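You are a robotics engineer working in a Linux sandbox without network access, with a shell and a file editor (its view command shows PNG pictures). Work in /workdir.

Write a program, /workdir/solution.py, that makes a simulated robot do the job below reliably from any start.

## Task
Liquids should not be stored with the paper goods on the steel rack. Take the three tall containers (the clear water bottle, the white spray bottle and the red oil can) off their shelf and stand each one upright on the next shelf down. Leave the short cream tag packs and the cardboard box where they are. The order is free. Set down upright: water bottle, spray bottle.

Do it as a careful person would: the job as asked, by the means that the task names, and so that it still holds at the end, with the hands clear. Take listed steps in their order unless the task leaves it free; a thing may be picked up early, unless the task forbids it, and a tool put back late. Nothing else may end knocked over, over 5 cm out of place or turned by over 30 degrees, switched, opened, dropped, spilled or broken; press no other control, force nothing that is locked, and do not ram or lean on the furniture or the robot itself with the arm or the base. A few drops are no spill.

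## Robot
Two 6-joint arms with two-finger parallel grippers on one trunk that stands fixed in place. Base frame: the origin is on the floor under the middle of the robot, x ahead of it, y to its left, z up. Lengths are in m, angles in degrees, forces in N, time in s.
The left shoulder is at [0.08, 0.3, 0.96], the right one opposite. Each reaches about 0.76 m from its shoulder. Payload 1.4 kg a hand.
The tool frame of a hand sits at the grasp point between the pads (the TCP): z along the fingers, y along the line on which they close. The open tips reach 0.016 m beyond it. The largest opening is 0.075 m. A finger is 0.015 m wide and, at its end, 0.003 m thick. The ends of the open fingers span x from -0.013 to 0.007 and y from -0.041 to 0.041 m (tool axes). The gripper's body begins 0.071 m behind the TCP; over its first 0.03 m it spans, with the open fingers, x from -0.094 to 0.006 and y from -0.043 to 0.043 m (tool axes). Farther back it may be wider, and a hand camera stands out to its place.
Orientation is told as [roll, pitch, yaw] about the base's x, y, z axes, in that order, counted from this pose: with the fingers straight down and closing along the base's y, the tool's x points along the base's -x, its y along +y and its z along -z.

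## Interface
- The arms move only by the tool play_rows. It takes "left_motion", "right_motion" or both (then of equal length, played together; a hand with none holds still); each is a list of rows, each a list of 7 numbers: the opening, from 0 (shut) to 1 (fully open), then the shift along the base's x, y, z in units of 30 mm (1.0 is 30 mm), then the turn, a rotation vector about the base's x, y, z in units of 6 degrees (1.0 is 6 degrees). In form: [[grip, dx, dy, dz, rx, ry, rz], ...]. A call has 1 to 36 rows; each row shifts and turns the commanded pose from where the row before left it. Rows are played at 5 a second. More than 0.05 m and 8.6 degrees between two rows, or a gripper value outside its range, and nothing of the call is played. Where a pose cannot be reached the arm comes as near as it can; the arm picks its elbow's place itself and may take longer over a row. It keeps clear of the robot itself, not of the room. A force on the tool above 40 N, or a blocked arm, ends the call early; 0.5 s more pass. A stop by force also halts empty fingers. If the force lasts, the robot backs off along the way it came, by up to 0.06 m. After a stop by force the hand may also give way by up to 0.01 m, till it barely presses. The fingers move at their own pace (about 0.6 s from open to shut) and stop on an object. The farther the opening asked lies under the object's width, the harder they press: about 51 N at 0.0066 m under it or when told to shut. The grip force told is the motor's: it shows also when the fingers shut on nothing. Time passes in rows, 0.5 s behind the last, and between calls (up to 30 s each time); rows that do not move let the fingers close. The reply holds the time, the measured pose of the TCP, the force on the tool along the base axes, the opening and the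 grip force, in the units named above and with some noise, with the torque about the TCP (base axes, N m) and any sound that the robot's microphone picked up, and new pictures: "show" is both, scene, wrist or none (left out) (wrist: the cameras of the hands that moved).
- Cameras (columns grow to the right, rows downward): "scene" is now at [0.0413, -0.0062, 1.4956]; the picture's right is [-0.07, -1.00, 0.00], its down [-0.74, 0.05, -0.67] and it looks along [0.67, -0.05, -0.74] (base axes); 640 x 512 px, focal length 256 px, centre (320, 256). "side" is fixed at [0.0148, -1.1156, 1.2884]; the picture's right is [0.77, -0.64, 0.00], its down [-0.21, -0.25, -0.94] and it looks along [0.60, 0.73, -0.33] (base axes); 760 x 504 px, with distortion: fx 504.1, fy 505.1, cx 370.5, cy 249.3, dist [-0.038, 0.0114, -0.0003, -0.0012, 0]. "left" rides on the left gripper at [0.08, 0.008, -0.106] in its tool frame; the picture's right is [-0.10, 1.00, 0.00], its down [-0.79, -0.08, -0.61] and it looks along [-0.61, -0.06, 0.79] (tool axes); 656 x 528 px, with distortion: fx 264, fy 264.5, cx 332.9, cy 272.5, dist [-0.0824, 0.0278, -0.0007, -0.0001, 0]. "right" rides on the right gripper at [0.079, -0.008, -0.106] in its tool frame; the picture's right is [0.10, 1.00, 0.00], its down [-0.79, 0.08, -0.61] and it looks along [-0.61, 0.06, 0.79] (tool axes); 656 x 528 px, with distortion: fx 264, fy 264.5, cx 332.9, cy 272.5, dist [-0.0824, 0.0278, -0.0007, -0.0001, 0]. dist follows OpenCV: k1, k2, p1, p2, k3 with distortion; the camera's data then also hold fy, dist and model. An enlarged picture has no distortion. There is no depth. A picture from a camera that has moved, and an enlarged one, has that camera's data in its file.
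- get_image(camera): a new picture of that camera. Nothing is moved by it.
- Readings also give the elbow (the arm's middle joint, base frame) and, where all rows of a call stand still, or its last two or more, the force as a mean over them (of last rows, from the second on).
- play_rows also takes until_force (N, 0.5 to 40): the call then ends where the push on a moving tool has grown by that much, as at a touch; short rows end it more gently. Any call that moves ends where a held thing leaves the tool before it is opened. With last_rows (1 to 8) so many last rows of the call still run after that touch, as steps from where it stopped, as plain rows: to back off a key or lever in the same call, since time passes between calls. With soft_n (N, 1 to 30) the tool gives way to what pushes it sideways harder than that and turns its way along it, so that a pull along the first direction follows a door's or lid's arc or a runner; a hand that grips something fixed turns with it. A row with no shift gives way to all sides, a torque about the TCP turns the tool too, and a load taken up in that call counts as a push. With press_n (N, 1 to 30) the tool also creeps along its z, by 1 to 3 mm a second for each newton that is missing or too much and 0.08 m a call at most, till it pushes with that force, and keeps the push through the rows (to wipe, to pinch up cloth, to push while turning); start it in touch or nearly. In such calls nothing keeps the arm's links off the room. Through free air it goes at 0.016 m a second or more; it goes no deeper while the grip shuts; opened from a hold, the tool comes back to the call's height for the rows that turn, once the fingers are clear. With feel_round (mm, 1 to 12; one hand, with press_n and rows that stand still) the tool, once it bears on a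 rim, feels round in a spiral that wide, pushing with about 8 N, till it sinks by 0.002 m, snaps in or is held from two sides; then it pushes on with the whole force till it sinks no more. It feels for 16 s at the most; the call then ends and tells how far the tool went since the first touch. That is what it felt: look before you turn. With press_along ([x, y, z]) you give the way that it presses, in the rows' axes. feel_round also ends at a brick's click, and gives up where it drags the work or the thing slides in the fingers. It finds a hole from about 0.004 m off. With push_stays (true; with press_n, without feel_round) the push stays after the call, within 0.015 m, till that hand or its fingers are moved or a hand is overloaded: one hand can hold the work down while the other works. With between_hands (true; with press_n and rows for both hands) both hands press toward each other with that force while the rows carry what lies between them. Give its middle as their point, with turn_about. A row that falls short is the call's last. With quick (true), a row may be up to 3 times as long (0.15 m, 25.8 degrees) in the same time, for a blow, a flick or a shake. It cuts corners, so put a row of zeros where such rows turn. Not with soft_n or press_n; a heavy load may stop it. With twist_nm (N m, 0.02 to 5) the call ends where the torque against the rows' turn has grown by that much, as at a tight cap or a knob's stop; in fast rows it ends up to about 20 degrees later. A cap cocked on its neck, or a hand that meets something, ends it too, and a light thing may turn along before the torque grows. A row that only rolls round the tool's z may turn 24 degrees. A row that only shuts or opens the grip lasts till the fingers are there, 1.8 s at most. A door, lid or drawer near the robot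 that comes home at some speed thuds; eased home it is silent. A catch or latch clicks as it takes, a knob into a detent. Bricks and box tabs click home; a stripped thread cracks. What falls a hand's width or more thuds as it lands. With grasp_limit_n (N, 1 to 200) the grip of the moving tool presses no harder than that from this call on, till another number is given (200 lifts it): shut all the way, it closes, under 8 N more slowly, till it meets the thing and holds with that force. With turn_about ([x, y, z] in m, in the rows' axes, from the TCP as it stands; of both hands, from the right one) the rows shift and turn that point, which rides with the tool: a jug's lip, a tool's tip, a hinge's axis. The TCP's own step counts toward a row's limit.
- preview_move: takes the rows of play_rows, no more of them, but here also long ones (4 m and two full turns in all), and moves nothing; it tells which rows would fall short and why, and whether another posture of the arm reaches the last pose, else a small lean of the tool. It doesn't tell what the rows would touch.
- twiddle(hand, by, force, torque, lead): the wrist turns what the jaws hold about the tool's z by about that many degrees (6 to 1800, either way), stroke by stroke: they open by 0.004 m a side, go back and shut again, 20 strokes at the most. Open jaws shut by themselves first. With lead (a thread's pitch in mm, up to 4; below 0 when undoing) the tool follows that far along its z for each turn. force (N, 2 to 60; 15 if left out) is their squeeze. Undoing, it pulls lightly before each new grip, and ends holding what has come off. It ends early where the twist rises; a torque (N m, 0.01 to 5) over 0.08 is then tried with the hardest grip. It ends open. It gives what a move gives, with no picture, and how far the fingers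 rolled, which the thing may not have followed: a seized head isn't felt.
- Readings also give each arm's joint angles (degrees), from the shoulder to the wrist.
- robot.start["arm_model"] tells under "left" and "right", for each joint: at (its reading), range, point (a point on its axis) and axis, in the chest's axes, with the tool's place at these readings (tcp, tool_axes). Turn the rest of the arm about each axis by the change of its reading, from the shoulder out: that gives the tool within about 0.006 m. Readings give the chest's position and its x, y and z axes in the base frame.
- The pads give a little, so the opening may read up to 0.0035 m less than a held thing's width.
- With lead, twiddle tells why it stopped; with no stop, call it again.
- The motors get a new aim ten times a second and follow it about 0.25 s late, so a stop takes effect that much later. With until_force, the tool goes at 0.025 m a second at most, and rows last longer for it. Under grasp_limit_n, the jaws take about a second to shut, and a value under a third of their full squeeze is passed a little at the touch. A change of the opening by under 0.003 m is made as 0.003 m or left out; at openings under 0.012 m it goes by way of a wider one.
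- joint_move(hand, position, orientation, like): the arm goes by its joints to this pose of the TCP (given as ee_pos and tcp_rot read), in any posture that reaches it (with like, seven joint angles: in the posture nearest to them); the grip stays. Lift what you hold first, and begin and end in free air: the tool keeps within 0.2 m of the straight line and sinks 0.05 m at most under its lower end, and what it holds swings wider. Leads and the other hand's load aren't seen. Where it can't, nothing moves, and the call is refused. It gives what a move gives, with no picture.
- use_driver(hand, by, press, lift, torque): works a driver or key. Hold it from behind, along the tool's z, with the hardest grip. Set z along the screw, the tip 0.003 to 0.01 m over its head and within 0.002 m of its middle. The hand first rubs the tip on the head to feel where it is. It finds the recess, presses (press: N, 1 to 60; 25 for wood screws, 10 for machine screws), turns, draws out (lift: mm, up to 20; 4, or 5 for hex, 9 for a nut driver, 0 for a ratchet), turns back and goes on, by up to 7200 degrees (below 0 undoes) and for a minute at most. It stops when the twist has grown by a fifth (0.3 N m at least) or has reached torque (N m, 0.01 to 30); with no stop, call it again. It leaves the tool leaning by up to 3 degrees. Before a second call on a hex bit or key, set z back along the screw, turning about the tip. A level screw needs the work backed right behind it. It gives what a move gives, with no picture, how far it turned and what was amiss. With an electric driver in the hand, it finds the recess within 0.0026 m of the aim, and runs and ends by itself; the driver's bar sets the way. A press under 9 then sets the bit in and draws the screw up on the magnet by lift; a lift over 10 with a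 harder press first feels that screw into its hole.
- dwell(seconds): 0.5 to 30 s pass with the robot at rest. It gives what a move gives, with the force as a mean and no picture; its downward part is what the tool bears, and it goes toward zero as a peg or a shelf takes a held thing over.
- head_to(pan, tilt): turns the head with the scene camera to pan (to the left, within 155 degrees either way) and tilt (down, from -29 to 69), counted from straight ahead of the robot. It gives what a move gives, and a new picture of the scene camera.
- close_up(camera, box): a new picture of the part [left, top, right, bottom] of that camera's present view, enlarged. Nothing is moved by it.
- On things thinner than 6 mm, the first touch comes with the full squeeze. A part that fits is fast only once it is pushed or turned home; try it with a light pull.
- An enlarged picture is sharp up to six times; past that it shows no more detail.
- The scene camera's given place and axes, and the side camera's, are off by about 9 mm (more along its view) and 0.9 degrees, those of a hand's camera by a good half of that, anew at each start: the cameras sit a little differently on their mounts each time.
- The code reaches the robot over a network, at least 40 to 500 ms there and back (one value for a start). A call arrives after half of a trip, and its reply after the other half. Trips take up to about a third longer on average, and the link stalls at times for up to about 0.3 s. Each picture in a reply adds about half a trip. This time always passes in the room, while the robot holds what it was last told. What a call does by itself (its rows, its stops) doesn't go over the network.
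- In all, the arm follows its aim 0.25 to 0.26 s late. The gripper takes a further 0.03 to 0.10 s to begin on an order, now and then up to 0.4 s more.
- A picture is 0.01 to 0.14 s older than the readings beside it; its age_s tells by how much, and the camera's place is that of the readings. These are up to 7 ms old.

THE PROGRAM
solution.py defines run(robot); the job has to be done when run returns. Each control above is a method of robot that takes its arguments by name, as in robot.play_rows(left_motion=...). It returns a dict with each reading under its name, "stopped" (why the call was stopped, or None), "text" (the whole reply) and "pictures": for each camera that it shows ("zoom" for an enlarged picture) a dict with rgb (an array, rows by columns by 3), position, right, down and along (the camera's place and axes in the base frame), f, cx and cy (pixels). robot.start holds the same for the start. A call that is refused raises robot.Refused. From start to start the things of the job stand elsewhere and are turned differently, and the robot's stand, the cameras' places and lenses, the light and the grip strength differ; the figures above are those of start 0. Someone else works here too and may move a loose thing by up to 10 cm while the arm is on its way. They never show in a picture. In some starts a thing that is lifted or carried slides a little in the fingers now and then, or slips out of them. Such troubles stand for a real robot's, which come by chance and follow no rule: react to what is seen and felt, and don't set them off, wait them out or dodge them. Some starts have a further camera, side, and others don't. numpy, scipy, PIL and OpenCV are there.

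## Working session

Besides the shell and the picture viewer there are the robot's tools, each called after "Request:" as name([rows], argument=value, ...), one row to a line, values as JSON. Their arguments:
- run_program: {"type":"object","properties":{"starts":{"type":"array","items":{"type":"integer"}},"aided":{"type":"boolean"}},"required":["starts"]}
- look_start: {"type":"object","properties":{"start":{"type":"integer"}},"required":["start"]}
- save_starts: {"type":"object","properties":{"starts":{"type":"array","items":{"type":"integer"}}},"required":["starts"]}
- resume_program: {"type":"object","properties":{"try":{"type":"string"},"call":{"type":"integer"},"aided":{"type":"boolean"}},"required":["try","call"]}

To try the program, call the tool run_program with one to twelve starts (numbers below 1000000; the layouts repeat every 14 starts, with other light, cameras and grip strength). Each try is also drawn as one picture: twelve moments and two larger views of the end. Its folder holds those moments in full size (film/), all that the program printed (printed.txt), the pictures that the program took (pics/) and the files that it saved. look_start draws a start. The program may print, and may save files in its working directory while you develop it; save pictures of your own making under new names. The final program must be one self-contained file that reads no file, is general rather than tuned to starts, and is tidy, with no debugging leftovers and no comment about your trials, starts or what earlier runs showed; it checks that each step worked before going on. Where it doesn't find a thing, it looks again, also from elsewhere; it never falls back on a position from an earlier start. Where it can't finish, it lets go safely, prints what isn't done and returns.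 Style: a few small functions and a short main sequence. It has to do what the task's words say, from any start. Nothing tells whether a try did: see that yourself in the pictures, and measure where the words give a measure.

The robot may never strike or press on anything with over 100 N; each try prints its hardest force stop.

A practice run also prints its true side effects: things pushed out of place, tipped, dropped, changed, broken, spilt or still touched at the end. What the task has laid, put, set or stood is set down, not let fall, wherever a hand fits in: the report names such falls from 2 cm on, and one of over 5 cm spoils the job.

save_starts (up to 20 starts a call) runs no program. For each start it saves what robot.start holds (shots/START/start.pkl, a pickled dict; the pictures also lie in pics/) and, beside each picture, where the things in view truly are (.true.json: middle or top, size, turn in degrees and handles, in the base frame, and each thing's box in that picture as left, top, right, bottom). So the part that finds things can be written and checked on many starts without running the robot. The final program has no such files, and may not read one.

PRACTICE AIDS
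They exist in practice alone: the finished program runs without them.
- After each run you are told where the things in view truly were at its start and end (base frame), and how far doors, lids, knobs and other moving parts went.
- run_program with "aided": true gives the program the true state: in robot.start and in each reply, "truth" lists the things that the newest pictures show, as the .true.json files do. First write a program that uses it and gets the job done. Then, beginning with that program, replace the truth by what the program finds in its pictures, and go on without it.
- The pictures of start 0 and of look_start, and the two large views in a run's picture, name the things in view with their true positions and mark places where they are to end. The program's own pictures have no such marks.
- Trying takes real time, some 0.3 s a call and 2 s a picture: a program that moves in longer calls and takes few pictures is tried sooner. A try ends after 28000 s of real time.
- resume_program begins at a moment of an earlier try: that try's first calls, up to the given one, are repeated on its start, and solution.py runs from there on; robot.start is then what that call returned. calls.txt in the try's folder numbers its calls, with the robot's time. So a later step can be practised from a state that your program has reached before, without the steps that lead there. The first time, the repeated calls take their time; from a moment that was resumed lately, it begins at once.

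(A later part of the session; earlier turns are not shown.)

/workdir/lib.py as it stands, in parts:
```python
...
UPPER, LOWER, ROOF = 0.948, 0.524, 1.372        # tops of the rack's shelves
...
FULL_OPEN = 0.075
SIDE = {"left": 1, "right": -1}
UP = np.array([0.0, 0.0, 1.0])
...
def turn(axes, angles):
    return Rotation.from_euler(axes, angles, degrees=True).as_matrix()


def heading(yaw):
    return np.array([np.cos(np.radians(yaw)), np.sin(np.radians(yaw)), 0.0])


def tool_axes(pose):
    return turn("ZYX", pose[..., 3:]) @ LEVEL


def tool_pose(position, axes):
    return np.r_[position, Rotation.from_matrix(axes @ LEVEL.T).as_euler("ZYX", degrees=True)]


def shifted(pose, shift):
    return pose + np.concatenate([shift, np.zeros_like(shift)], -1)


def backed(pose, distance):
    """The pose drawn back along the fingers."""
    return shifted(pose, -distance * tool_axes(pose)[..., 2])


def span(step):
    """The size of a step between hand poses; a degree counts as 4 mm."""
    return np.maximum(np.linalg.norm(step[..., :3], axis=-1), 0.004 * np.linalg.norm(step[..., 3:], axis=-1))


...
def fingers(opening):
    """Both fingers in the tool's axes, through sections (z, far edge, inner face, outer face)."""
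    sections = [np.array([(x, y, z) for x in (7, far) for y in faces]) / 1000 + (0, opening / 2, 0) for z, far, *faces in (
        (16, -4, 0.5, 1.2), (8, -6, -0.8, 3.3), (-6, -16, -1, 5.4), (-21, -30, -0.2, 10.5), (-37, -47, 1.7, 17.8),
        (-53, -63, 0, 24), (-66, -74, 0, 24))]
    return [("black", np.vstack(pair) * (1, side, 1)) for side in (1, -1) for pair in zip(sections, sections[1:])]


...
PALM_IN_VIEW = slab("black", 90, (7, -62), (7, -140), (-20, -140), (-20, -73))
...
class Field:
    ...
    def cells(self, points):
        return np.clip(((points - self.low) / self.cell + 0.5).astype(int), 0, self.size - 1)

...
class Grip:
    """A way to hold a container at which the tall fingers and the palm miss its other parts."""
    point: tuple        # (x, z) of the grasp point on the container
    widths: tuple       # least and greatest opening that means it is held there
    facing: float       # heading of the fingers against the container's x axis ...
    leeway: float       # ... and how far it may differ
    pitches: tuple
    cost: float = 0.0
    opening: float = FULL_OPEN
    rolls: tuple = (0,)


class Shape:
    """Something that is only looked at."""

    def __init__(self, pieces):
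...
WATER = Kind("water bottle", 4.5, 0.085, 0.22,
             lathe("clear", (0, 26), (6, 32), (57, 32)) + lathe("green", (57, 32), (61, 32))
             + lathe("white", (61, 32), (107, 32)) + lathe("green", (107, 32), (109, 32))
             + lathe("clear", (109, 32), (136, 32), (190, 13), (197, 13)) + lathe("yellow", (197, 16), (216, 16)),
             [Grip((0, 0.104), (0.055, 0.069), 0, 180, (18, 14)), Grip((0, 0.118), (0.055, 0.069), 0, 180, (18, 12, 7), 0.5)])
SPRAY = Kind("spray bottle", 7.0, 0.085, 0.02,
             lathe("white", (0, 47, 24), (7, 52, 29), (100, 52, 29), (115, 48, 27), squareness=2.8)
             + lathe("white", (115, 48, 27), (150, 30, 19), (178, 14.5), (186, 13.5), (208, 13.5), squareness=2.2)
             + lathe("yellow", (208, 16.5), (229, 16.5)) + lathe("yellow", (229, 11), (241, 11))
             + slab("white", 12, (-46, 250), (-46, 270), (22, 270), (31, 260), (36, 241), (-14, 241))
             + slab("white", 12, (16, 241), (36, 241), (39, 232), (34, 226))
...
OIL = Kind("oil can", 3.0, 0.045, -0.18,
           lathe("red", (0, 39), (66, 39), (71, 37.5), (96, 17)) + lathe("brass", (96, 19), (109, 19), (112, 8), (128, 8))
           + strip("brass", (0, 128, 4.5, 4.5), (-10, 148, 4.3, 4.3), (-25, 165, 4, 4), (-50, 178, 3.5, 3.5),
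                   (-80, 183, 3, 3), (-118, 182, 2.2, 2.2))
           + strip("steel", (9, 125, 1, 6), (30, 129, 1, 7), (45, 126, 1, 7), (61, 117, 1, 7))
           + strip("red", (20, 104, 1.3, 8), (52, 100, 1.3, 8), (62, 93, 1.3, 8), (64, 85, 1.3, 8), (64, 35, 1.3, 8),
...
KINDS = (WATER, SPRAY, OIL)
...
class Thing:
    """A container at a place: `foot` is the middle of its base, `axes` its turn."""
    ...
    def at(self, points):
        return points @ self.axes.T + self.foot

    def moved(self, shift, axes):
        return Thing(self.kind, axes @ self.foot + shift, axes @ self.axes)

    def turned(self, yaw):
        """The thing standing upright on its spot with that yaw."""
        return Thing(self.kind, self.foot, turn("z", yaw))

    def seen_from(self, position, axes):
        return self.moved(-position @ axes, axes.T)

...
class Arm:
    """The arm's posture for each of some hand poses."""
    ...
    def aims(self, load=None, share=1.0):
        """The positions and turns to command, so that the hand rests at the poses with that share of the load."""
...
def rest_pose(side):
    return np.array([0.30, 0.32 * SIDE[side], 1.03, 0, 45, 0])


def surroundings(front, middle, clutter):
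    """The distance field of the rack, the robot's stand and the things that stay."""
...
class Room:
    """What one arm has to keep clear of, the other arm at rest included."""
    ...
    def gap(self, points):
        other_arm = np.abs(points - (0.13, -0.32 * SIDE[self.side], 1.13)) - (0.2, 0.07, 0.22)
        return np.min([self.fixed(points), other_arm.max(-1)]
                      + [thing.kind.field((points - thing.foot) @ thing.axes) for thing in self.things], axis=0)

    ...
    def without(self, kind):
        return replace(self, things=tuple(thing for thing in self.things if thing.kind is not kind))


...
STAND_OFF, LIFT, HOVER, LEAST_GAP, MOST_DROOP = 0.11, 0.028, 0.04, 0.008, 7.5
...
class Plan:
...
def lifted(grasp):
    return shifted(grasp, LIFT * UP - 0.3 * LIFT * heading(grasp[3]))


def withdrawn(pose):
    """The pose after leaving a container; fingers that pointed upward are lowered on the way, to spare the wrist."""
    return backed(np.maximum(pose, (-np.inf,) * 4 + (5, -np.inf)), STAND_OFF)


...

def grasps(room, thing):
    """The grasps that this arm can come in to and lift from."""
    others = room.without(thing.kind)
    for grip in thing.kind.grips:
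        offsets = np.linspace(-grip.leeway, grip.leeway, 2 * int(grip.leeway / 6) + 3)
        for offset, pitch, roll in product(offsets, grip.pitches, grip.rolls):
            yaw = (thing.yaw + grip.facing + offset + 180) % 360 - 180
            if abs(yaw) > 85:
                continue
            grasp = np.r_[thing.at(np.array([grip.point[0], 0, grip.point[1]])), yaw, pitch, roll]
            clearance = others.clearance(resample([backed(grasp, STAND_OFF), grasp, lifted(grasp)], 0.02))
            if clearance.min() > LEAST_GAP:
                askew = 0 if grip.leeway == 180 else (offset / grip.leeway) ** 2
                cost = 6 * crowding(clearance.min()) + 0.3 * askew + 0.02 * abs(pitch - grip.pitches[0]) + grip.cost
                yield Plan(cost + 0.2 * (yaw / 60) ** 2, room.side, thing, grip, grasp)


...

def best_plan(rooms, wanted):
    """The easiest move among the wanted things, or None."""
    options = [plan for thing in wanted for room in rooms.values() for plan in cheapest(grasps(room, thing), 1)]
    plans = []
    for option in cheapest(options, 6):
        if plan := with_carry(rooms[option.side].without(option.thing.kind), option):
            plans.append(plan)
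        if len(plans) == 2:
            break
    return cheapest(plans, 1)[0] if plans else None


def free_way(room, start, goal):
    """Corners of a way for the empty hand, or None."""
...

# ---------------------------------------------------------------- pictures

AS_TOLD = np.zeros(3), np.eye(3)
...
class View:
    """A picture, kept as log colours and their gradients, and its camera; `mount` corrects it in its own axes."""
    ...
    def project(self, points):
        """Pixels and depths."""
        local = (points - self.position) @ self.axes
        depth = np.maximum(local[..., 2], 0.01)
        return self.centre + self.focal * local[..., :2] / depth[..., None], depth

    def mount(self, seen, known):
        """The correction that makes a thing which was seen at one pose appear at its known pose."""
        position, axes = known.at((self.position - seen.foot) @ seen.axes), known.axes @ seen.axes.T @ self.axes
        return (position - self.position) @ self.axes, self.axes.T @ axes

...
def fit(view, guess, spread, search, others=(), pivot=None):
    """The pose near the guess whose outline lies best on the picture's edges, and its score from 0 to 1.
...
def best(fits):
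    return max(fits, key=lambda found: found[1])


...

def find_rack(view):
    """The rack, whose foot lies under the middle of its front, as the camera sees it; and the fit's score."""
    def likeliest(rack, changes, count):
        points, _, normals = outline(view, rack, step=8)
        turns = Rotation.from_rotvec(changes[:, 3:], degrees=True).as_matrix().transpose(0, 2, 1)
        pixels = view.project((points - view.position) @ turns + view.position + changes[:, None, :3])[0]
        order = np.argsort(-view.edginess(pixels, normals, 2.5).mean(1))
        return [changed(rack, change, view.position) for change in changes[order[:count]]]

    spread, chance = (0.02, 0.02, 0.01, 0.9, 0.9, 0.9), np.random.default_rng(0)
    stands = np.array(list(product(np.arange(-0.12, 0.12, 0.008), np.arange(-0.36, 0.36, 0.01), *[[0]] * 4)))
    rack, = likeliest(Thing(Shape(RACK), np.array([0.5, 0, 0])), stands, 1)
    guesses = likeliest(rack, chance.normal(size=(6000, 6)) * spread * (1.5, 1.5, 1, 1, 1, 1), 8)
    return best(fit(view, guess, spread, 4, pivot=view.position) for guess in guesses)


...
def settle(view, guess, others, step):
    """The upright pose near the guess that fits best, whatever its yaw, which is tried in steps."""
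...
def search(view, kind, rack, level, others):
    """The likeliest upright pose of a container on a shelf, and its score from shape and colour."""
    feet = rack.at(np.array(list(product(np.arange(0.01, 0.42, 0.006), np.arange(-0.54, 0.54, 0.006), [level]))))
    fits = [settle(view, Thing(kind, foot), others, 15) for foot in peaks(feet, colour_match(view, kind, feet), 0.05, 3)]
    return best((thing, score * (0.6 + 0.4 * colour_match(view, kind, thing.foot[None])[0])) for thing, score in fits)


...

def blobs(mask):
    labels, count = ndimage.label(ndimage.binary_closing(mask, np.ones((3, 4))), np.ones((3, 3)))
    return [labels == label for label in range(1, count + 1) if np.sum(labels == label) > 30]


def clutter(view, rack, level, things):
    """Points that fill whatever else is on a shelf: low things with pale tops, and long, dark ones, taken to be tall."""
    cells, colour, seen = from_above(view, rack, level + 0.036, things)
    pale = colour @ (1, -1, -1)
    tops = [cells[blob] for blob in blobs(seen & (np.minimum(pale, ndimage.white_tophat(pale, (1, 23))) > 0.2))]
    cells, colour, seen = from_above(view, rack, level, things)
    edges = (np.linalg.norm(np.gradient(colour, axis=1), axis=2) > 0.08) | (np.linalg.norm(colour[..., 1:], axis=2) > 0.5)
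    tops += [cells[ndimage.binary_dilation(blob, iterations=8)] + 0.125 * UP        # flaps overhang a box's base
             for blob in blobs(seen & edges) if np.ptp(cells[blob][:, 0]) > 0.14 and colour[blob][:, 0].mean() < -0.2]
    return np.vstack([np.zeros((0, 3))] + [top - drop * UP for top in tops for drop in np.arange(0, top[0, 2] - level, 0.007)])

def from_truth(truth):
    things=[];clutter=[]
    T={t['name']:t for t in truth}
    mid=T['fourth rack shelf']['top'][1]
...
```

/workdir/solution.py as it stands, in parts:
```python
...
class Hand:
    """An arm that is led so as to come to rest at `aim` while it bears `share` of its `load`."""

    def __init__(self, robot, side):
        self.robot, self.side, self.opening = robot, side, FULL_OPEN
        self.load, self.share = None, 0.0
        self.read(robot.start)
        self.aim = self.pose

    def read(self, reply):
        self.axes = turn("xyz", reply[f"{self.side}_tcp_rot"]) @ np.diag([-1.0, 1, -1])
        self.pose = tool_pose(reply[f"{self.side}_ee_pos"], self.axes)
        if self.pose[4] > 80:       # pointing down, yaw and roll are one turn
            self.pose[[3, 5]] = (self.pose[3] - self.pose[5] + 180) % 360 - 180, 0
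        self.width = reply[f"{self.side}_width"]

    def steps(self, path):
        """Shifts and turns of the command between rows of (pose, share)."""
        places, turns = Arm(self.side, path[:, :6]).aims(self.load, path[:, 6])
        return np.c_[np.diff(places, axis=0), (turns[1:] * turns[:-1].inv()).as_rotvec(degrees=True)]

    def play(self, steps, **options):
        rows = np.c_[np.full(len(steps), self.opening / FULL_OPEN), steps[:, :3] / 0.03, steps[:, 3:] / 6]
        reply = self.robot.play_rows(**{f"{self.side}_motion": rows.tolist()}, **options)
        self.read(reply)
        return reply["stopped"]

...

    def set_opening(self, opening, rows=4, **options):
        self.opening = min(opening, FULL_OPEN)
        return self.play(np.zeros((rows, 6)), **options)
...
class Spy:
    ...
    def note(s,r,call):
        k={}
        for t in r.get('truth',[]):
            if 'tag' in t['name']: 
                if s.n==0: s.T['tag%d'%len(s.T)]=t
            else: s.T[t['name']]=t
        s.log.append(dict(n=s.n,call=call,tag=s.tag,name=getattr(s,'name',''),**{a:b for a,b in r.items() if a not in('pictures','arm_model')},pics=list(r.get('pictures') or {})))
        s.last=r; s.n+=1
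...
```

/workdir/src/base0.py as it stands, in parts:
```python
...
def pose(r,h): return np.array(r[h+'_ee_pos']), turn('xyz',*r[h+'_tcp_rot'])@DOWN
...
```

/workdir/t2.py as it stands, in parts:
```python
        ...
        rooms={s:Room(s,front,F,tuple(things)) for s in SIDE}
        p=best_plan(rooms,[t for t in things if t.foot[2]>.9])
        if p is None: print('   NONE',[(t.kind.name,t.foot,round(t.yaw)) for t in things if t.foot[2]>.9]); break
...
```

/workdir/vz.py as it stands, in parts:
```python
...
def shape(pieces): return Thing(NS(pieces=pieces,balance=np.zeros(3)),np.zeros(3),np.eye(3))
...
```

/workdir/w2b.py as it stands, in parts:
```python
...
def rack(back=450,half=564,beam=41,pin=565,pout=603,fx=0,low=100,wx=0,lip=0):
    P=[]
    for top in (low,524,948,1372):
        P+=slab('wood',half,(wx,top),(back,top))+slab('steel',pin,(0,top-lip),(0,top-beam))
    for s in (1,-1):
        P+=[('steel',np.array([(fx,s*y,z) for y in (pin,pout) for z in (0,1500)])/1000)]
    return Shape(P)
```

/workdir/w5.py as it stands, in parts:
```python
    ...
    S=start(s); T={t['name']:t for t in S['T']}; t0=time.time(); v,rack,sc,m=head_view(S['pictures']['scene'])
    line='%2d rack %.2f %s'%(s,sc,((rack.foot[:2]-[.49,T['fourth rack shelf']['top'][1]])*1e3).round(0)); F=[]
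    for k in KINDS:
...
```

View /workdir/v/a.png

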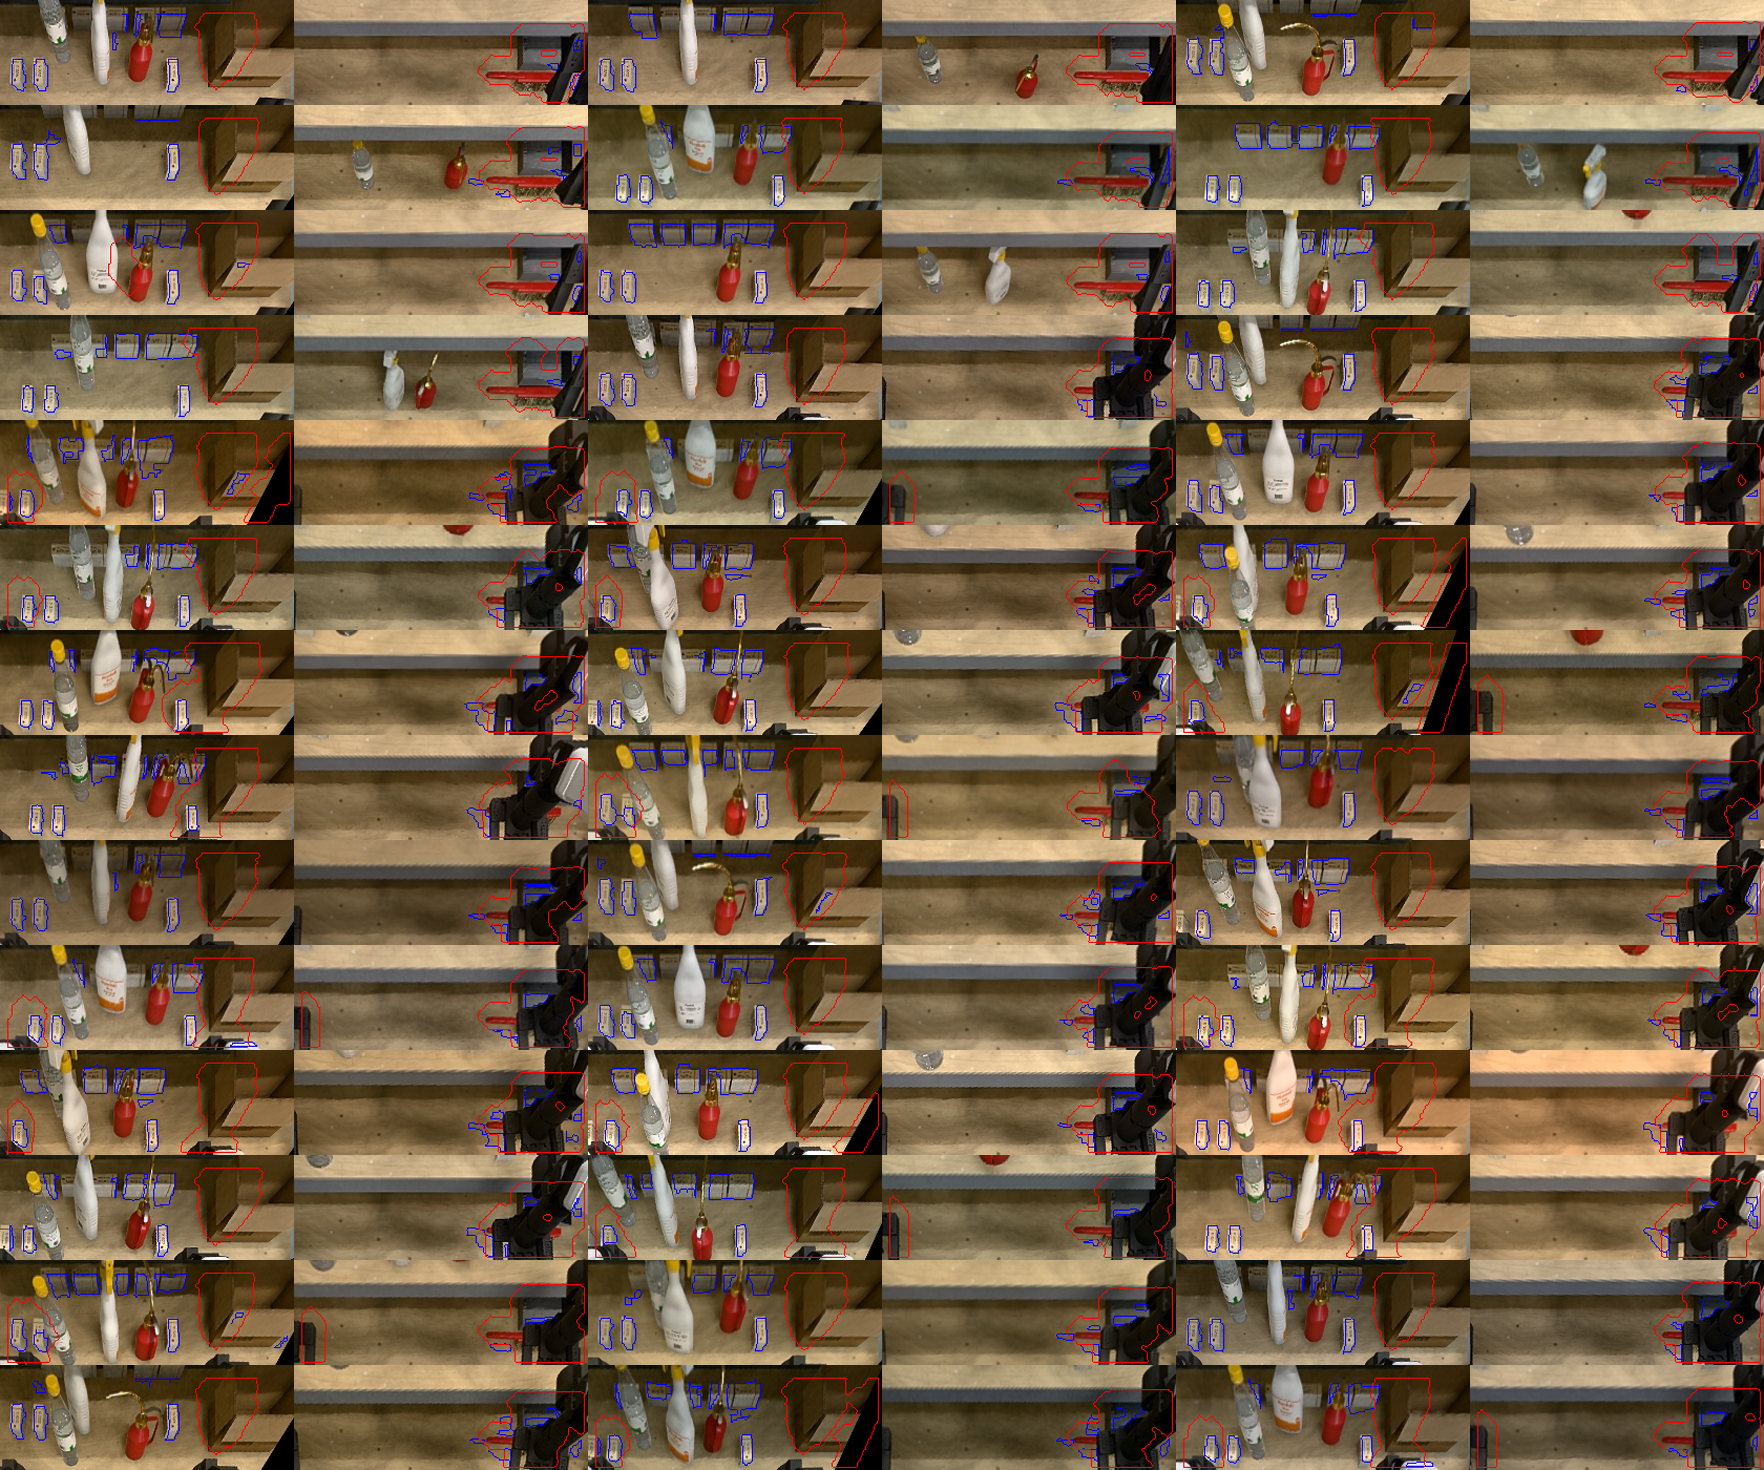

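```bash
cd /workdir && python - <<'E'
s=open('src/c_find.py').read()
s=s.replace('''def blobs(mask):''','''def blobs(mask, least):''').replace("if np.sum(labels == label) > 30]","if np.sum(labels == label) > least]")
s=s.replace("(1, 23))) > 0.2))]","(1, 23))) > 0.2), 45)]")
a=s.index('    tops += [cells[ndimage')
s=s[:a]+'''    tops += [cells[ndimage.binary_dilation(blob, iterations=8)] + 0.125 * UP        # flaps overhang a box's base
             for blob in blobs(seen & edges, 250) if colour[blob][:, 0].mean() < -0.2]
    points = np.vstack([np.zeros((0, 3))] + [top - drop * UP for top in tops for drop in np.arange(0, top[0, 2] - level, 0.007)])
    for thing in things:
        points = points[thing.distance(points) > 0.02]
    return points
'''
open('src/c_find.py','w').write(s)
s=open('src/a_geom.py').read()
s=s.replace('''    def moved(self, shift, axes):''','''    def distance(self, points):
        return self.kind.field((points - self.foot) @ self.axes)

    def moved(self, shift, axes=np.eye(3)):''')
s=s.replace('''    rolls: tuple = (0,)
''','''    rolls: tuple = (0,)

    @property
    def place(self):
        return np.array([self.point[0], 0, self.point[1]])
''')
s=s.replace('''def heading(yaw):''','''def wrapped(angle):
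    return (angle + 180) % 360 - 180


def heading(yaw):''')
open('src/a_geom.py','w').write(s)
s=open('src/b_plan.py').read()
s=s.replace('''        return np.min([self.fixed(points), other_arm.max(-1)]
                      + [thing.kind.field((points - thing.foot) @ thing.axes) for thing in self.things], axis=0)''','''        return np.min([self.fixed(points), other_arm.max(-1), *(thing.distance(points) for thing in self.things)], axis=0)''')
s=s.replace("yaw = (thing.yaw + grip.facing + offset + 180) % 360 - 180","yaw = wrapped(thing.yaw + grip.facing + offset)")
s=s.replace("thing.at(np.array([grip.point[0], 0, grip.point[1]]))","thing.at(grip.place)")
s=s.replace("def grasps(room, thing):\n    \"\"\"The grasps that this arm can come in to and lift from.\"\"\"","def grasps(room, thing, failed):\n    \"\"\"The grasps that this arm can come in to and lift from; the ways of holding that have failed cost more.\"\"\"")
s=s.replace("                yield Plan(cost + 0.2 * (yaw / 60) ** 2, room.side, thing, grip, grasp)","                cost += 0.2 * (yaw / 60) ** 2 + 1.5 * failed.count((room.side, grip))\n                yield Plan(cost, room.side, thing, grip, grasp)")
s=s.replace("def best_plan(rooms, wanted):","def best_plan(rooms, wanted, failed):").replace("grasps(room, thing), 1)","grasps(room, thing, failed), 1)")
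open('src/b_plan.py','w').write(s)
E
sed -i 's/best_plan(rooms,\[t for t in things if t.foot\[2\]>.9\])/best_plan(rooms,[t for t in things if t.foot[2]>.9],[])/' t2.py
cat > src/d_hand.py <<'E'


# ---------------------------------------------------------------- the head and the hands

SLOW, EASY, BRISK, FASTEST = 0.011, 0.02, 0.032, 0.046     # metres a row; a degree counts as 5.5 mm
SEEN = 0.4                                                  # the least score of a fit that is believed


class Head:
    """The head camera, set right by the rack's level shelves. `rack` is None if it finds no rack."""

    def __init__(self, robot):
        self.robot, self.mount, self.rack = robot, AS_TOLD, None
        for view in map(self.look, (0, -15, 15, -30, 30)):
            seen, score = find_rack(view)
            if score > 0.52:
                self.rack = Thing(seen.kind, (view.position - (view.position - seen.foot) @ seen.axes) * (1, 1, 0))
                self.mount = view.mount(seen, self.rack)
                break

    def look(self, pan):
        self.wide = View(self.robot.head_to(pan=pan, tilt=46)["pictures"]["scene"], self.mount)
        return self.wide

    def zoom(self, point):
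        """An enlarged view round a point."""
        size = np.array(self.wide.rgb.shape[1::-1])
        half = size * self.wide.focal / 1700
        middle = np.clip(self.wide.project(point)[0], half, size - half)
        box = np.r_[middle - half, middle + half].round().astype(int).tolist()
        return View(self.robot.close_up(camera="scene", box=box)["pictures"]["zoom"], self.mount)


class Hand:
    """An arm that is led so as to come to rest at `aim` while it bears `share` of its `load`.

    `bias` is how far its readings lie off, as its camera has found against the things that the head saw.
    """

    def __init__(self, robot, side):
        self.robot, self.side, self.opening = robot, side, FULL_OPEN
        self.load, self.share, self.bias, self.mount = None, 0.0, np.zeros(3), AS_TOLD
        self.read(robot.start)
        self.aim = self.pose
        view, known = self.view(), self.part(fingers(self.width))
        seen, score = fit(view, known, (0.005, 0.005, 0.005, 0.5, 0.5, 0.5), 30, [self.part(PALM_IN_VIEW)], view.position)
        if score > SEEN:
            self.mount = view.mount(seen, known)

    def read(self, reply):
        self.axes = turn("xyz", reply[f"{self.side}_tcp_rot"]) @ np.diag([-1.0, 1, -1])
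        self.pose = tool_pose(reply[f"{self.side}_ee_pos"] - self.bias, self.axes)
        if self.pose[4] > 80:       # pointing down, yaw and roll are one turn
            self.pose[[3, 5]] = wrapped(self.pose[3] - self.pose[5]), 0
        self.width, self.pictures = reply[f"{self.side}_width"], reply.get("pictures") or {}

    @property
    def holding(self):
        return self.opening == 0 and self.width > 0.0025

    def correct(self, error):
        """Take it that the hand is by that much off its readings, and that it was meant to rest where it is."""
        self.bias = self.bias + error
        self.aim = self.pose = shifted(self.pose, -error)

    def part(self, pieces):
        return Thing(Shape(pieces), self.pose[:3], self.axes)

    def view(self):
        if self.side not in self.pictures:
            self.pictures = self.robot.get_image(camera=self.side)["pictures"]
        view = View(self.pictures[self.side], self.mount)
        view.position -= self.bias
        return view

    def sight(self, guesses, spread, search, others=()):
        """The best fit of a thing in the hand camera's picture."""
        view, others = self.view(), [self.part(fingers(self.width) + PALM_IN_VIEW), *others]
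        return best(fit(view, guess, spread, search, others) for guess in guesses)

    def steps(self, path):
        """Shifts and turns of the command between rows of (pose, share)."""
        places, turns = Arm(self.side, path[:, :6]).aims(self.load, path[:, 6])
        return np.c_[np.diff(places, axis=0), (turns[1:] * turns[:-1].inv()).as_rotvec(degrees=True)]

    def play(self, steps, look):
        rows = np.c_[np.full(len(steps), self.opening / FULL_OPEN), steps[:, :3] / 0.03, steps[:, 3:] / 6]
        reply = self.robot.play_rows(**{f"{self.side}_motion": rows.tolist()}, show="wrist" if look else "none")
        self.read(reply)
        if reply["stopped"]:
            self.aim, self.share = self.pose, self.share if self.holding else 0.0
        return not reply["stopped"]

    def move(self, corners, paces, shares=None, look=False):
        """Go through the corners, each with its pace and share of the load. False if the arm was stopped."""
        corners = np.atleast_2d(corners)
        shares = np.broadcast_to(self.share if shares is None else shares, len(corners))
        knots = np.c_[np.vstack([self.aim, corners]), np.r_[self.share, shares]]
        path = np.vstack([knots[0], *(np.linspace(a, b, 41)[1:] for a, b in zip(knots, knots[1:]))])
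        paces = np.repeat(np.broadcast_to(paces, len(corners)), 40)
        time = np.r_[0, np.cumsum(span(self.steps(path) * np.repeat((1, 1.4), 3)) / paces + 1e-6)]
        count = np.ceil(time[-1])
        if self.load:       # a loaded arm droops so far that it counts as blocked wherever a call ends
            count = max(min(count, 34), np.ceil(time[-1] * paces.max() / FASTEST))
        ticks = np.convolve(np.pad(np.linspace(0, time[-1], int(count) + 1), 2, "edge"), (0.25, 0.5, 0.25), "valid")
        path = np.array([np.interp(ticks, time, column) for column in path.T]).T
        for first in range(0, len(path) - 1, 36):
            part = path[first:first + 37]
            self.aim, self.share = part[-1, :6], part[:, 6].max()
            if not self.play(self.steps(part), look and first + 37 >= len(path)):
                return False
            self.share = part[-1, 6]
        return True

    def set_opening(self, opening, rows=3, look=False):
        self.opening = min(opening, FULL_OPEN)
        self.play(np.zeros((rows, 6)), look)

    def travel(self, room, goal, look=False):
        """Take the empty hand to the goal by a clear way."""
        self.aim = self.pose
        way = free_way(room, self.aim, goal)
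        return way is not None and self.move(way[1:], BRISK, look=look)
E
cat > src/e_job.py <<'E'


# ---------------------------------------------------------------- the steps of the job

def survey(head, placed):
    """The containers that still stand on the upper shelf, and the room of each arm."""
    wide = head.look(0)
    rough = [search(wide, kind, head.rack, UPPER, ()) for kind in KINDS if kind not in placed]
    rough = [thing for thing, score in sorted(rough, key=lambda found: -found[1]) if score > 0.6 * SEEN]
    waiting = []
    for index, guess in enumerate(rough):
        thing, score = settle(head.zoom(guess.centre), guess, waiting + rough[index + 1:], 5)
        if score > SEEN and all(np.linalg.norm(thing.foot - other.foot) > 0.05 for other in waiting):
            waiting.append(thing)
    things = (*waiting, *placed.values())
    fixed = surroundings(*head.rack.foot[:2], np.vstack([clutter(wide, head.rack, level, things) for level in (UPPER, LOWER)]))
    return waiting, {side: Room(side, head.rack.foot[0], fixed, things) for side in SIDE}


def realign(hand, room, plan, limit):
    """The plan set right by the hand camera, or None if the container isn't within `limit` of its place."""
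    place = plan.grip.place
    seen, score = hand.sight([plan.thing], (limit / 3,) * 3 + (4, 4, 6), 1200 * limit, room.things)
    twist = wrapped(seen.yaw - plan.thing.yaw)
    thing = plan.thing.turned(seen.yaw)
    error = seen.at(place) - thing.at(place)
    if score < SEEN or np.linalg.norm(error) > limit or abs(twist) > 20:
        return None
    hand.correct(error)
    return replace(plan, thing=thing, grasp=np.r_[thing.at(place), plan.grasp[3:] + (twist, 0, 0)])


def close_in(hand, room, plan):
    """Lead the open fingers from the stand-off round the container. Returns the plan as it was met, or None."""
    for start, end, limit in ((STAND_OFF - 0.015, 0.05, 0.05), (0.045, 0, 0.025), *[(0, 0, 0.02)] * 4):
        if not (plan := realign(hand, room, plan, limit)):
            return None
        miss = np.abs((hand.pose - plan.grasp)[:3] @ turn("z", plan.grasp[3]))
        if np.all(miss < (0.005, 0.005, 0.003)):
            return plan
        if not hand.move([backed(plan.grasp, start), backed(plan.grasp, end)], SLOW, look=True):
            return None
    return plan if np.all(miss < 0.008) else None


def held_pose(hand, before):
    """The load in the tool's axes as the hand camera sees it; it may have slid down since `before`."""
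    guess = before.moved(hand.pose[:3], hand.axes)
    guesses = [guess.moved(-slide * guess.axes[:, 2]) for slide in (0, 0.015, 0.035, 0.06, 0.085)]
    seen, score = hand.sight(guesses, (0.005, 0.005, 0.01, 4, 4, 3), 12)
    return seen.seen_from(hand.pose[:3], hand.axes) if score > SEEN else before


def slipped(plan, first, now):
    """The planned load, moved in the fingers as far as its sightings differ."""
    axes = now.axes @ first.axes.T @ plan.load.axes
    return Thing(now.kind, now.at(plan.grip.place) - axes @ plan.grip.place, axes)


def standing(pose, load, foot):
    """The hand pose, turned little from `pose`, that stands the load upright on that foot."""
    tilt = Rotation.align_vectors(UP, tool_axes(pose) @ load.axes[:, 2])[0].as_rotvec(degrees=True)
    lean = np.linalg.norm(tilt) + 1e-9
    axes = Rotation.from_rotvec(tilt * np.clip(lean - 2, 0, 12) / lean, degrees=True).as_matrix() @ tool_axes(pose)
    return tool_pose(foot - axes @ load.foot, axes)


def carry(hand, corners, paces, shares, look=True):
    """Bring the load through the corners, going on after a stop. False if it is lost or the way stays blocked."""
    corners = np.vstack([hand.aim, corners])
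    passed = 0
    for _ in range(4):
        if hand.move(corners[passed + 1:], paces[passed:], shares[passed:], look) or not hand.holding:
            return hand.holding
        legs = [span(np.linspace(a, b, 30) - hand.pose).min() for a, b in zip(corners[passed:], corners[passed + 1:])]
        passed += int(np.argmin(legs))
    return False


def touch_down(hand, plan, first):
    """Lower the hand until the shelf bears the load, upright, and take the strain out of the arm."""
    now = first
    for _ in range(5):
        now = held_pose(hand, now)
        load = slipped(plan, first, now)
        thing = load.moved(hand.pose[:3], hand.axes)
        if hand.pose[2] > hand.aim[2] - 0.003 and thing.lean < 6:
            break
        hand.move(standing(hand.pose, load, thing.foot - 0.006 * UP), SLOW, 0.0, look=True)
    hand.load = None
    hand.move(np.r_[hand.pose[:3], hand.aim[3:]], SLOW)
    return load.moved(hand.pose[:3], hand.axes)


def let_go(hand, opening):
    hand.load, hand.share = None, 0.0
    hand.set_opening(hand.width + 0.008)
    hand.set_opening(opening)
    hand.aim = hand.pose


def deliver(hand, plan):
    """Carry the gripped container down and stand it there. Returns its pose, or None if it didn't get there."""
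    first = held_pose(hand, plan.thing.seen_from(hand.pose[:3], hand.axes))
    hand.load = plan.load
    if not carry(hand, [hand.aim, lifted(hand.aim), *plan.carry[1:3]], [EASY, SLOW, EASY, BRISK], [1] * 4):
        return None
    end = shifted(plan.carry[-1], -HOVER * UP)
    foot = end[:3] + tool_axes(end) @ plan.load.foot
    hand.load = slipped(plan, first, held_pose(hand, first))
    change = standing(end, hand.load, foot) - end
    way = [shifted(plan.carry[3], change[2] * UP), *plan.carry[4:] + change, *[shifted(end + change, -0.006 * UP)] * 2]
    if not carry(hand, way, [BRISK, BRISK, BRISK, SLOW, EASY], [1, 1, 1, 1, 0]):
        return None
    return touch_down(hand, plan, first)


def transfer(hand, room, plan):
    """Move one container. Returns it as it is then seen to stand on the lower shelf, or None."""
    others = room.without(plan.thing.kind)
    hand.opening = plan.grip.opening
    if not hand.travel(room, backed(plan.grasp, STAND_OFF), look=True):
        return None
    met, thing = close_in(hand, others, plan), None
    if met:
        hand.set_opening(0, 5, look=True)
        if met.grip.widths[0] < hand.width < met.grip.widths[1]:
            thing = deliver(hand, met)
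        let_go(hand, plan.grip.opening)
    if not thing:
        hand.move(backed(hand.aim, STAND_OFF - min(STAND_OFF, span(hand.aim - plan.grasp))), SLOW)
        return None
    hand.move(withdrawn(hand.aim), SLOW, look=True)
    seen, score = hand.sight([thing.turned(thing.yaw)], (0.015, 0.015, 0.015, 4, 4, 10), 40, others.things)
    return Thing(seen.kind, np.r_[seen.foot[:2], LOWER]).turned(seen.yaw) if score > SEEN else None


def run(robot):
    hands = {side: Hand(robot, side) for side in SIDE}
    for hand in hands.values():
        hand.move(rest_pose(hand.side), BRISK)
    head, placed, failed = Head(robot), {}, []
    while head.rack and len(placed) < len(KINDS) and len(failed) < 6:
        waiting, rooms = survey(head, placed)
        if not (plan := best_plan(rooms, waiting, failed)):
            break
        hand, room = hands[plan.side], rooms[plan.side]
        if thing := transfer(hand, room, plan):
            placed[thing.kind] = thing
            room = replace(room, things=(*room.without(thing.kind).things, thing))
        else:
            failed.append((plan.side, plan.grip))
        if not hand.travel(room, rest_pose(hand.side)):
            break
        hand.correct(-hand.bias)
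    for kind in KINDS:
        print(f"{kind.name}: {'stands' if kind in placed else 'NOT DONE, is not seen standing'} on the lower shelf")
E
cat > src/spy.py <<'E'


# ---- development only
import pickle, time, traceback
np.set_printoptions(linewidth=250,precision=3,suppress=True)
OUT=open('dev.txt','w')
def P(*a): print(*a,file=OUT,flush=True)
class Spy:
    def __init__(s,robot):
        s.robot=robot; s.start=robot.start; s.log=[]; s.T={}; s.n=0; s.Refused=robot.Refused; s.kind=None; s.fits=[]; s.note(robot.start,'start')
    def note(s,r,call):
        for t in r.get('truth',[]):
            key=t['name']+('%d'%(t['centre'][1]>.0)+'%d'%round(t['centre'][1]/.085) if 'tag' in t['name'] else '')
            old=s.T.get(key); s.T[key]=t
            if 'centre' in t and s.n and (old is None and 'tag' in key or old and np.linalg.norm(np.subtract(old['centre'],t['centre']))>.004 and not(s.kind and key==s.kind.name and s.shut)):
                P('   !! %d MOVED'%s.n,key,old and old['centre'],t['centre'],old and old['yaw'],t['yaw'],'tilt',t['tilt'])
        s.log.append(dict(n=s.n,call=call,tag='',**{a:b for a,b in r.items() if a not in('pictures','arm_model')},pics=list(r.get('pictures') or {})))
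        if r.get('stopped') or r.get('sound'): P('   !! %d'%s.n,r.get('stopped'),r.get('sound'))
        s.last=r; s.n+=1
    def __getattr__(s,call):
        def f(**o):
            r=getattr(s.robot,call)(**o); s.note(r,call); return r
        return f
    shut=False
def truth_of(R,kind):
    t=R.T.get(kind.name)
    if t: return np.array(t['centre'])+{WATER:0,SPRAY:.004,OIL:.025}[kind]*heading(t['yaw'])-UP*{WATER:.106,SPRAY:.135,OIL:.093}[kind],t['yaw'],t['tilt']
def mm(v): return '['+' '.join('%3.0f'%x for x in np.array(v)*[1e3,1e3,1e3,1,1,1][:len(v)])+']'
def spy_on(R):
    import sys; G=run.__globals__
    def wrap(owner,name,after):
        f=G[name] if owner is None else getattr(owner,name)
        def g(*a,**o):
            t0=time.process_time(); r=f(*a,**o); after(r,a,time.process_time()-t0); return r
        G.__setitem__(name,g) if owner is None else setattr(owner,name,g)
    def vs(t):
        x=truth_of(R,t.kind); return '' if not x else 'vs truth %s yaw %.0f tilt %d'%(mm(t.foot-x[0]),0 if t.kind is WATER else wrapped(t.yaw-x[1]),x[2])
    def sight(r,a,dt):
        h=a[0]; t,sc=r; g=a[1][0]; who=sys._getframe(2).f_code.co_name+'<'+sys._getframe(3).f_code.co_name
        R.fits.append(dict(n=R.n-1,who=who,side=h.side,kind=t.kind.name,foot=t.foot,axes=t.axes,score=sc,bias=h.bias,mount=h.mount,pose=h.pose,width=h.width,gfoot=g.foot,gaxes=g.axes))
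        H=turn('z',h.pose[3]); z=UP*(h.pose[2]-t.foot[2])
        P('  %3d %-21s sc %.2f'%(R.n-1,who,sc),'d',mm(np.r_[(t.at(z)-g.at(z))@H,Rotation.from_matrix(t.axes@g.axes.T).as_rotvec(degrees=True)@H]),'lean %.0f'%t.lean,'err',mm(h.pose-h.aim),'bias',mm(h.bias),'w%.1f'%(h.width*1e3),vs(t))
    wrap(Hand,'sight',sight)
    def opening(r,a,dt): R.shut=R.shut or a[1]==0
    wrap(Hand,'set_opening',opening)
    def settled(r,a,dt):
        if a[3]==5: P('  zoom %-12s %.2f'%(r[0].kind.name,r[1]),r[0].foot[:2],'%.0f'%r[0].yaw,vs(r[0]))
    wrap(None,'settle',settled)
    wrap(None,'find_rack',lambda r,a,dt:P('rack %.2f'%r[1],r[0].foot))
    def planned(p,a,dt):
        R.shut=False; R.kind=p and p.thing.kind
        P('PLAN',p and '%s %s %s %s cost %.1f end %s'%(p.thing.kind.name,p.side,p.grip.point,p.grasp,p.cost,p.carry[-1][[0,1,3]]),'%.1fs'%dt)
    wrap(None,'best_plan',planned)
    wrap(None,'close_in',lambda r,a,dt:P('  close_in',r and mm(a[0].pose-r.grasp)))
    wrap(None,'carry',lambda r,a,dt:P('  carry',r,'w%.1f'%(a[0].width*1e3),mm(a[0].pose-a[0].aim)) if not r else 0)
    wrap(None,'transfer',lambda r,a,dt:P('  =>',r and r.foot))
    wrap(Hand,'travel',lambda r,a,dt:0 if r else P('  !! TRAVEL failed'))
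main=run
def run(robot):
    R=Spy(robot); spy_on(R)
    try: main(R)
    except Exception: P(traceback.format_exc()); raise
    finally: pickle.dump(R.log,open('log.pkl','wb')); pickle.dump(R.fits,open('fits.pkl','wb'))
E
cat > mk.sh <<'E'
cat src/a_geom.py src/b_plan.py src/c_look.py src/c_find.py src/d_hand.py src/e_job.py > final.py
cat final.py src/truth.py > lib.py
cat final.py src/spy.py > solution.py
E
sh mk.sh; python -c "import lib"; python - <<'E'
from w5 import *
# calibration parity with the earlier code
for s in (0,3,7):
    S=start(s); R=NS(start=S)
    for sd in SIDE:
        h=Hand(R,sd); print(h.mount[0]*1e3,Rotation.from_matrix(h.mount[1]).as_rotvec(degrees=True))
E
```

```text
[ 2.568 -4.548  2.048] [-0.047 -0.216  0.195]
[-2.408  2.48  -3.902] [-0.533  0.805 -0.356]
[0.439 0.034 2.583] [-0.149 -0.353  0.68 ]
[ 1.503 -0.194 -1.269] [-0.408  0.922  0.166]
[ 2.905 -2.892 -0.101] [-0.295 -0.598 -0.337]
[-1.017  0.358  1.317] [ 0.063  0.619 -0.184]
```

Request:
run_program(starts=[3,34], aided=true)

```text
start 3: the program crashed; ended at 92 s after 31 calls; force stops 0; side effects: spray is still touched; picture: runs/019_start3/film.png
truly, at the start (base frame, m): water bottle middle [0.593, 0.158, 1.054], turned 135.0 degrees; fourth rack shelf top [0.715, -0.1, 0.524], turned -90.0 degrees; spray bottle middle [0.7, 0.035, 1.083], turned -104.0 degrees; oil can middle [0.633, -0.131, 1.041], turned -11.0 degrees; small tag pack middle [0.58, 0.333, 0.966], turned -4.0 degrees; small tag pack middle [0.58, 0.248, 0.966], turned -3.0 degrees; extra large tag pack middle [0.58, -0.262, 0.966], turned 3.0 degrees; lid middle [0.593, 0.158, 1.158], turned 135.0 degrees; packing carton middle [0.677, -0.482, 1.008], turned -90.0 degrees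; hand brush middle [0.59, -0.4, 0.563], turned -90.0 degrees
truly, at the end (base frame, m): water bottle middle [0.593, 0.158, 1.054], turned 135.0 degrees; fourth rack shelf top [0.715, -0.1, 0.524], turned -90.0 degrees; spray bottle middle [0.38, -0.08, 1.124], turned 166.0 degrees; oil can middle [0.633, -0.131, 1.041], turned -11.0 degrees; spray bottle trigger middle [0.426, -0.088, 1.21], turned to -0.0 degrees (shut 0.0, open 20.0); extra large tag pack middle [0.58, -0.262, 0.966], turned 3.0 degrees; lid middle [0.593, 0.158, 1.158], turned 135.0 degrees; duct tape middle [0.576, 0.086, 1.396], turned -77.0 degrees; duct tape middle [0.575, 0.221, 1.396], turned -84.0 degrees; packing carton middle [0.677, -0.482, 1.008], turned -90.0 degrees; small tag pack middle [0.58, 0.248, 0.966], turned -3.0 degrees; parts bin middle [0.639, -0.351, 1.434], turned -87.0 degrees
truly, parts that move: spray bottle trigger turns from 0 (shut) to 20 (open) degrees: -0 at the start, -0 to -0 on the way, -0 at the end
Traceback (most recent call last):
  File "solution.py", line 1069, in run
    try: main(R)
         ~~~~^^^
  File "solution.py", line 999, in run
    if thing := transfer(hand, room, plan):
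                ~~~~~~~~^^^^^^^^^^^^^^^^^^
  File "solution.py", line 1042, in g
    t0=time.process_time(); r=f(*a,**o); after(r,a,time.process_time()-t0); return r
                              ~^^^^^^^^
  File "solution.py", line 979, in transfer
    thing = deliver(hand, met)
  File "solution.py", line 957, in deliver
    if not carry(hand, [hand.aim, lifted(hand.aim), *plan.carry[1:3]], [EASY, SLOW, EASY, BRISK], [1] * 4):
           ~~~~~^^^^^^^^^^^^^^^^^^^^^^^^^^^^^^^^^^^^^^^^^^^^^^^^^^^^^^^^^^^^^^^^^^^^^^^^^^^^^^^^^^^^^^^^^^
  File "solution.py", line 1042, in g
    t0=time.process_time(); r=f(*a,**o); after(r,a,time.process_time()-t0); return r
                              ~^^^^^^^^
  File "solution.py", line 924, in carry
    if hand.move(corners[passed + 1:], paces[passed:], shares[passed:], look) or not hand.holding:
       ~~~~~~~~~^^^^^^^^^^^^^^^^^^^^^^^^^^^^^^^^^^^^^^^^^^^^^^^^^^^^^^^^^^^^^
  File "solution.py", line 838, in move
    if not self.play(self.steps(part), look and first + 37 >= len(path)):
           ~~~~~~~~~^^^^^^^^^^^^^^^^^^^^^^^^^^^^^^^^^^^^^^^^^^^^^^^^^^^^
  File "solution.py", line 816, in play
    reply = self.robot.play_rows(**{f"{self.side}_motion": rows.tolist()}, show="wrist" if look else "none")
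  File "solution.py", line 1030, in f
    r=getattr(s.robot,call)(**o); s.note(r,call); return r
                                  ~~~~~~^^^^^^^^
  File "solution.py", line 1024, in note
    P('   !! %d MOVED'%s.n,key,old and old['centre'],t['centre'],old and old['yaw'],t['yaw'],'tilt',t['tilt'])
                                                                         ~~~^^^^^^^
KeyError: 'yaw'

start 34: the program crashed; ended at 31 s after 11 calls; force stops 0; side effects: spray is still touched; picture: runs/019_start34/film.png
truly, at the start (base frame, m): water bottle middle [0.694, 0.177, 1.054], turned 109.0 degrees; fourth rack shelf top [0.715, -0.15, 0.524], turned -90.0 degrees; spray bottle middle [0.567, 0.109, 1.083], turned 148.0 degrees; oil can middle [0.605, -0.053, 1.041], turned -17.0 degrees; small tag pack middle [0.58, 0.345, 0.966], turned -3.0 degrees; small tag pack middle [0.58, 0.43, 0.966], turned -4.0 degrees; extra large tag pack middle [0.58, -0.165, 0.966], turned 3.0 degrees
truly, at the end (base frame, m): water bottle middle [0.694, 0.177, 1.054], turned 109.0 degrees; fourth rack shelf top [0.715, -0.15, 0.524], turned -90.0 degrees; spray bottle middle [0.566, 0.109, 1.083], turned 154.0 degrees; oil can middle [0.605, -0.053, 1.041], turned -17.0 degrees; spray bottle trigger middle [0.599, 0.093, 1.173], turned to -0.0 degrees (shut 0.0, open 20.0); lid middle [0.694, 0.177, 1.158], turned 109.0 degrees; duct tape middle [0.575, 0.171, 1.396], turned -84.0 degrees; duct tape middle [0.576, 0.036, 1.396], turned -77.0 degrees; small tag pack middle [0.58, 0.345, 0.966], turned -3.0 degrees; large tag pack middle [0.8, 0.05, 0.966], turned -90.0 degrees; medium tag pack middle [0.8, 0.17, 0.966], turned -90.0 degrees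; extra large tag pack middle [0.58, -0.165, 0.966], turned 3.0 degrees; masking tape middle [0.576, 0.342, 1.384], turned -76.0 degrees; large tag pack middle [0.8, -0.07, 0.966], turned -90.0 degrees; medium tag pack middle [0.8, 0.29, 0.966], turned -90.0 degrees; small tag pack middle [0.58, 0.43, 0.966], turned -4.0 degrees
truly, parts that move: spray bottle trigger turns from 0 (shut) to 20 (open) degrees: -0 at the start, -0 to -0 on the way, -0 at the end
Traceback (most recent call last):
  File "solution.py", line 1069, in run
    try: main(R)
         ~~~~^^^
  File "solution.py", line 999, in run
    if thing := transfer(hand, room, plan):
                ~~~~~~~~^^^^^^^^^^^^^^^^^^
  File "solution.py", line 1042, in g
    t0=time.process_time(); r=f(*a,**o); after(r,a,time.process_time()-t0); return r
                              ~^^^^^^^^
  File "solution.py", line 977, in transfer
    hand.set_opening(0, 5, look=True)
    ~~~~~~~~~~~~~~~~^^^^^^^^^^^^^^^^^
  File "solution.py", line 1042, in g
    t0=time.process_time(); r=f(*a,**o); after(r,a,time.process_time()-t0); return r
                              ~^^^^^^^^
  File "solution.py", line 845, in set_opening
    self.play(np.zeros((rows, 6)), look)
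    ~~~~~~~~~^^^^^^^^^^^^^^^^^^^^^^^^^^^
  File "solution.py", line 816, in play
    reply = self.robot.play_rows(**{f"{self.side}_motion": rows.tolist()}, show="wrist" if look else "none")
  File "solution.py", line 1030, in f
    r=getattr(s.robot,call)(**o); s.note(r,call); return r
                                  ~~~~~~^^^^^^^^
  File "solution.py", line 1024, in note
    P('   !! %d MOVED'%s.n,key,old and old['centre'],t['centre'],old and old['yaw'],t['yaw'],'tilt',t['tilt'])
                                                                         ~~~^^^^^^^
KeyError: 'yaw'
```

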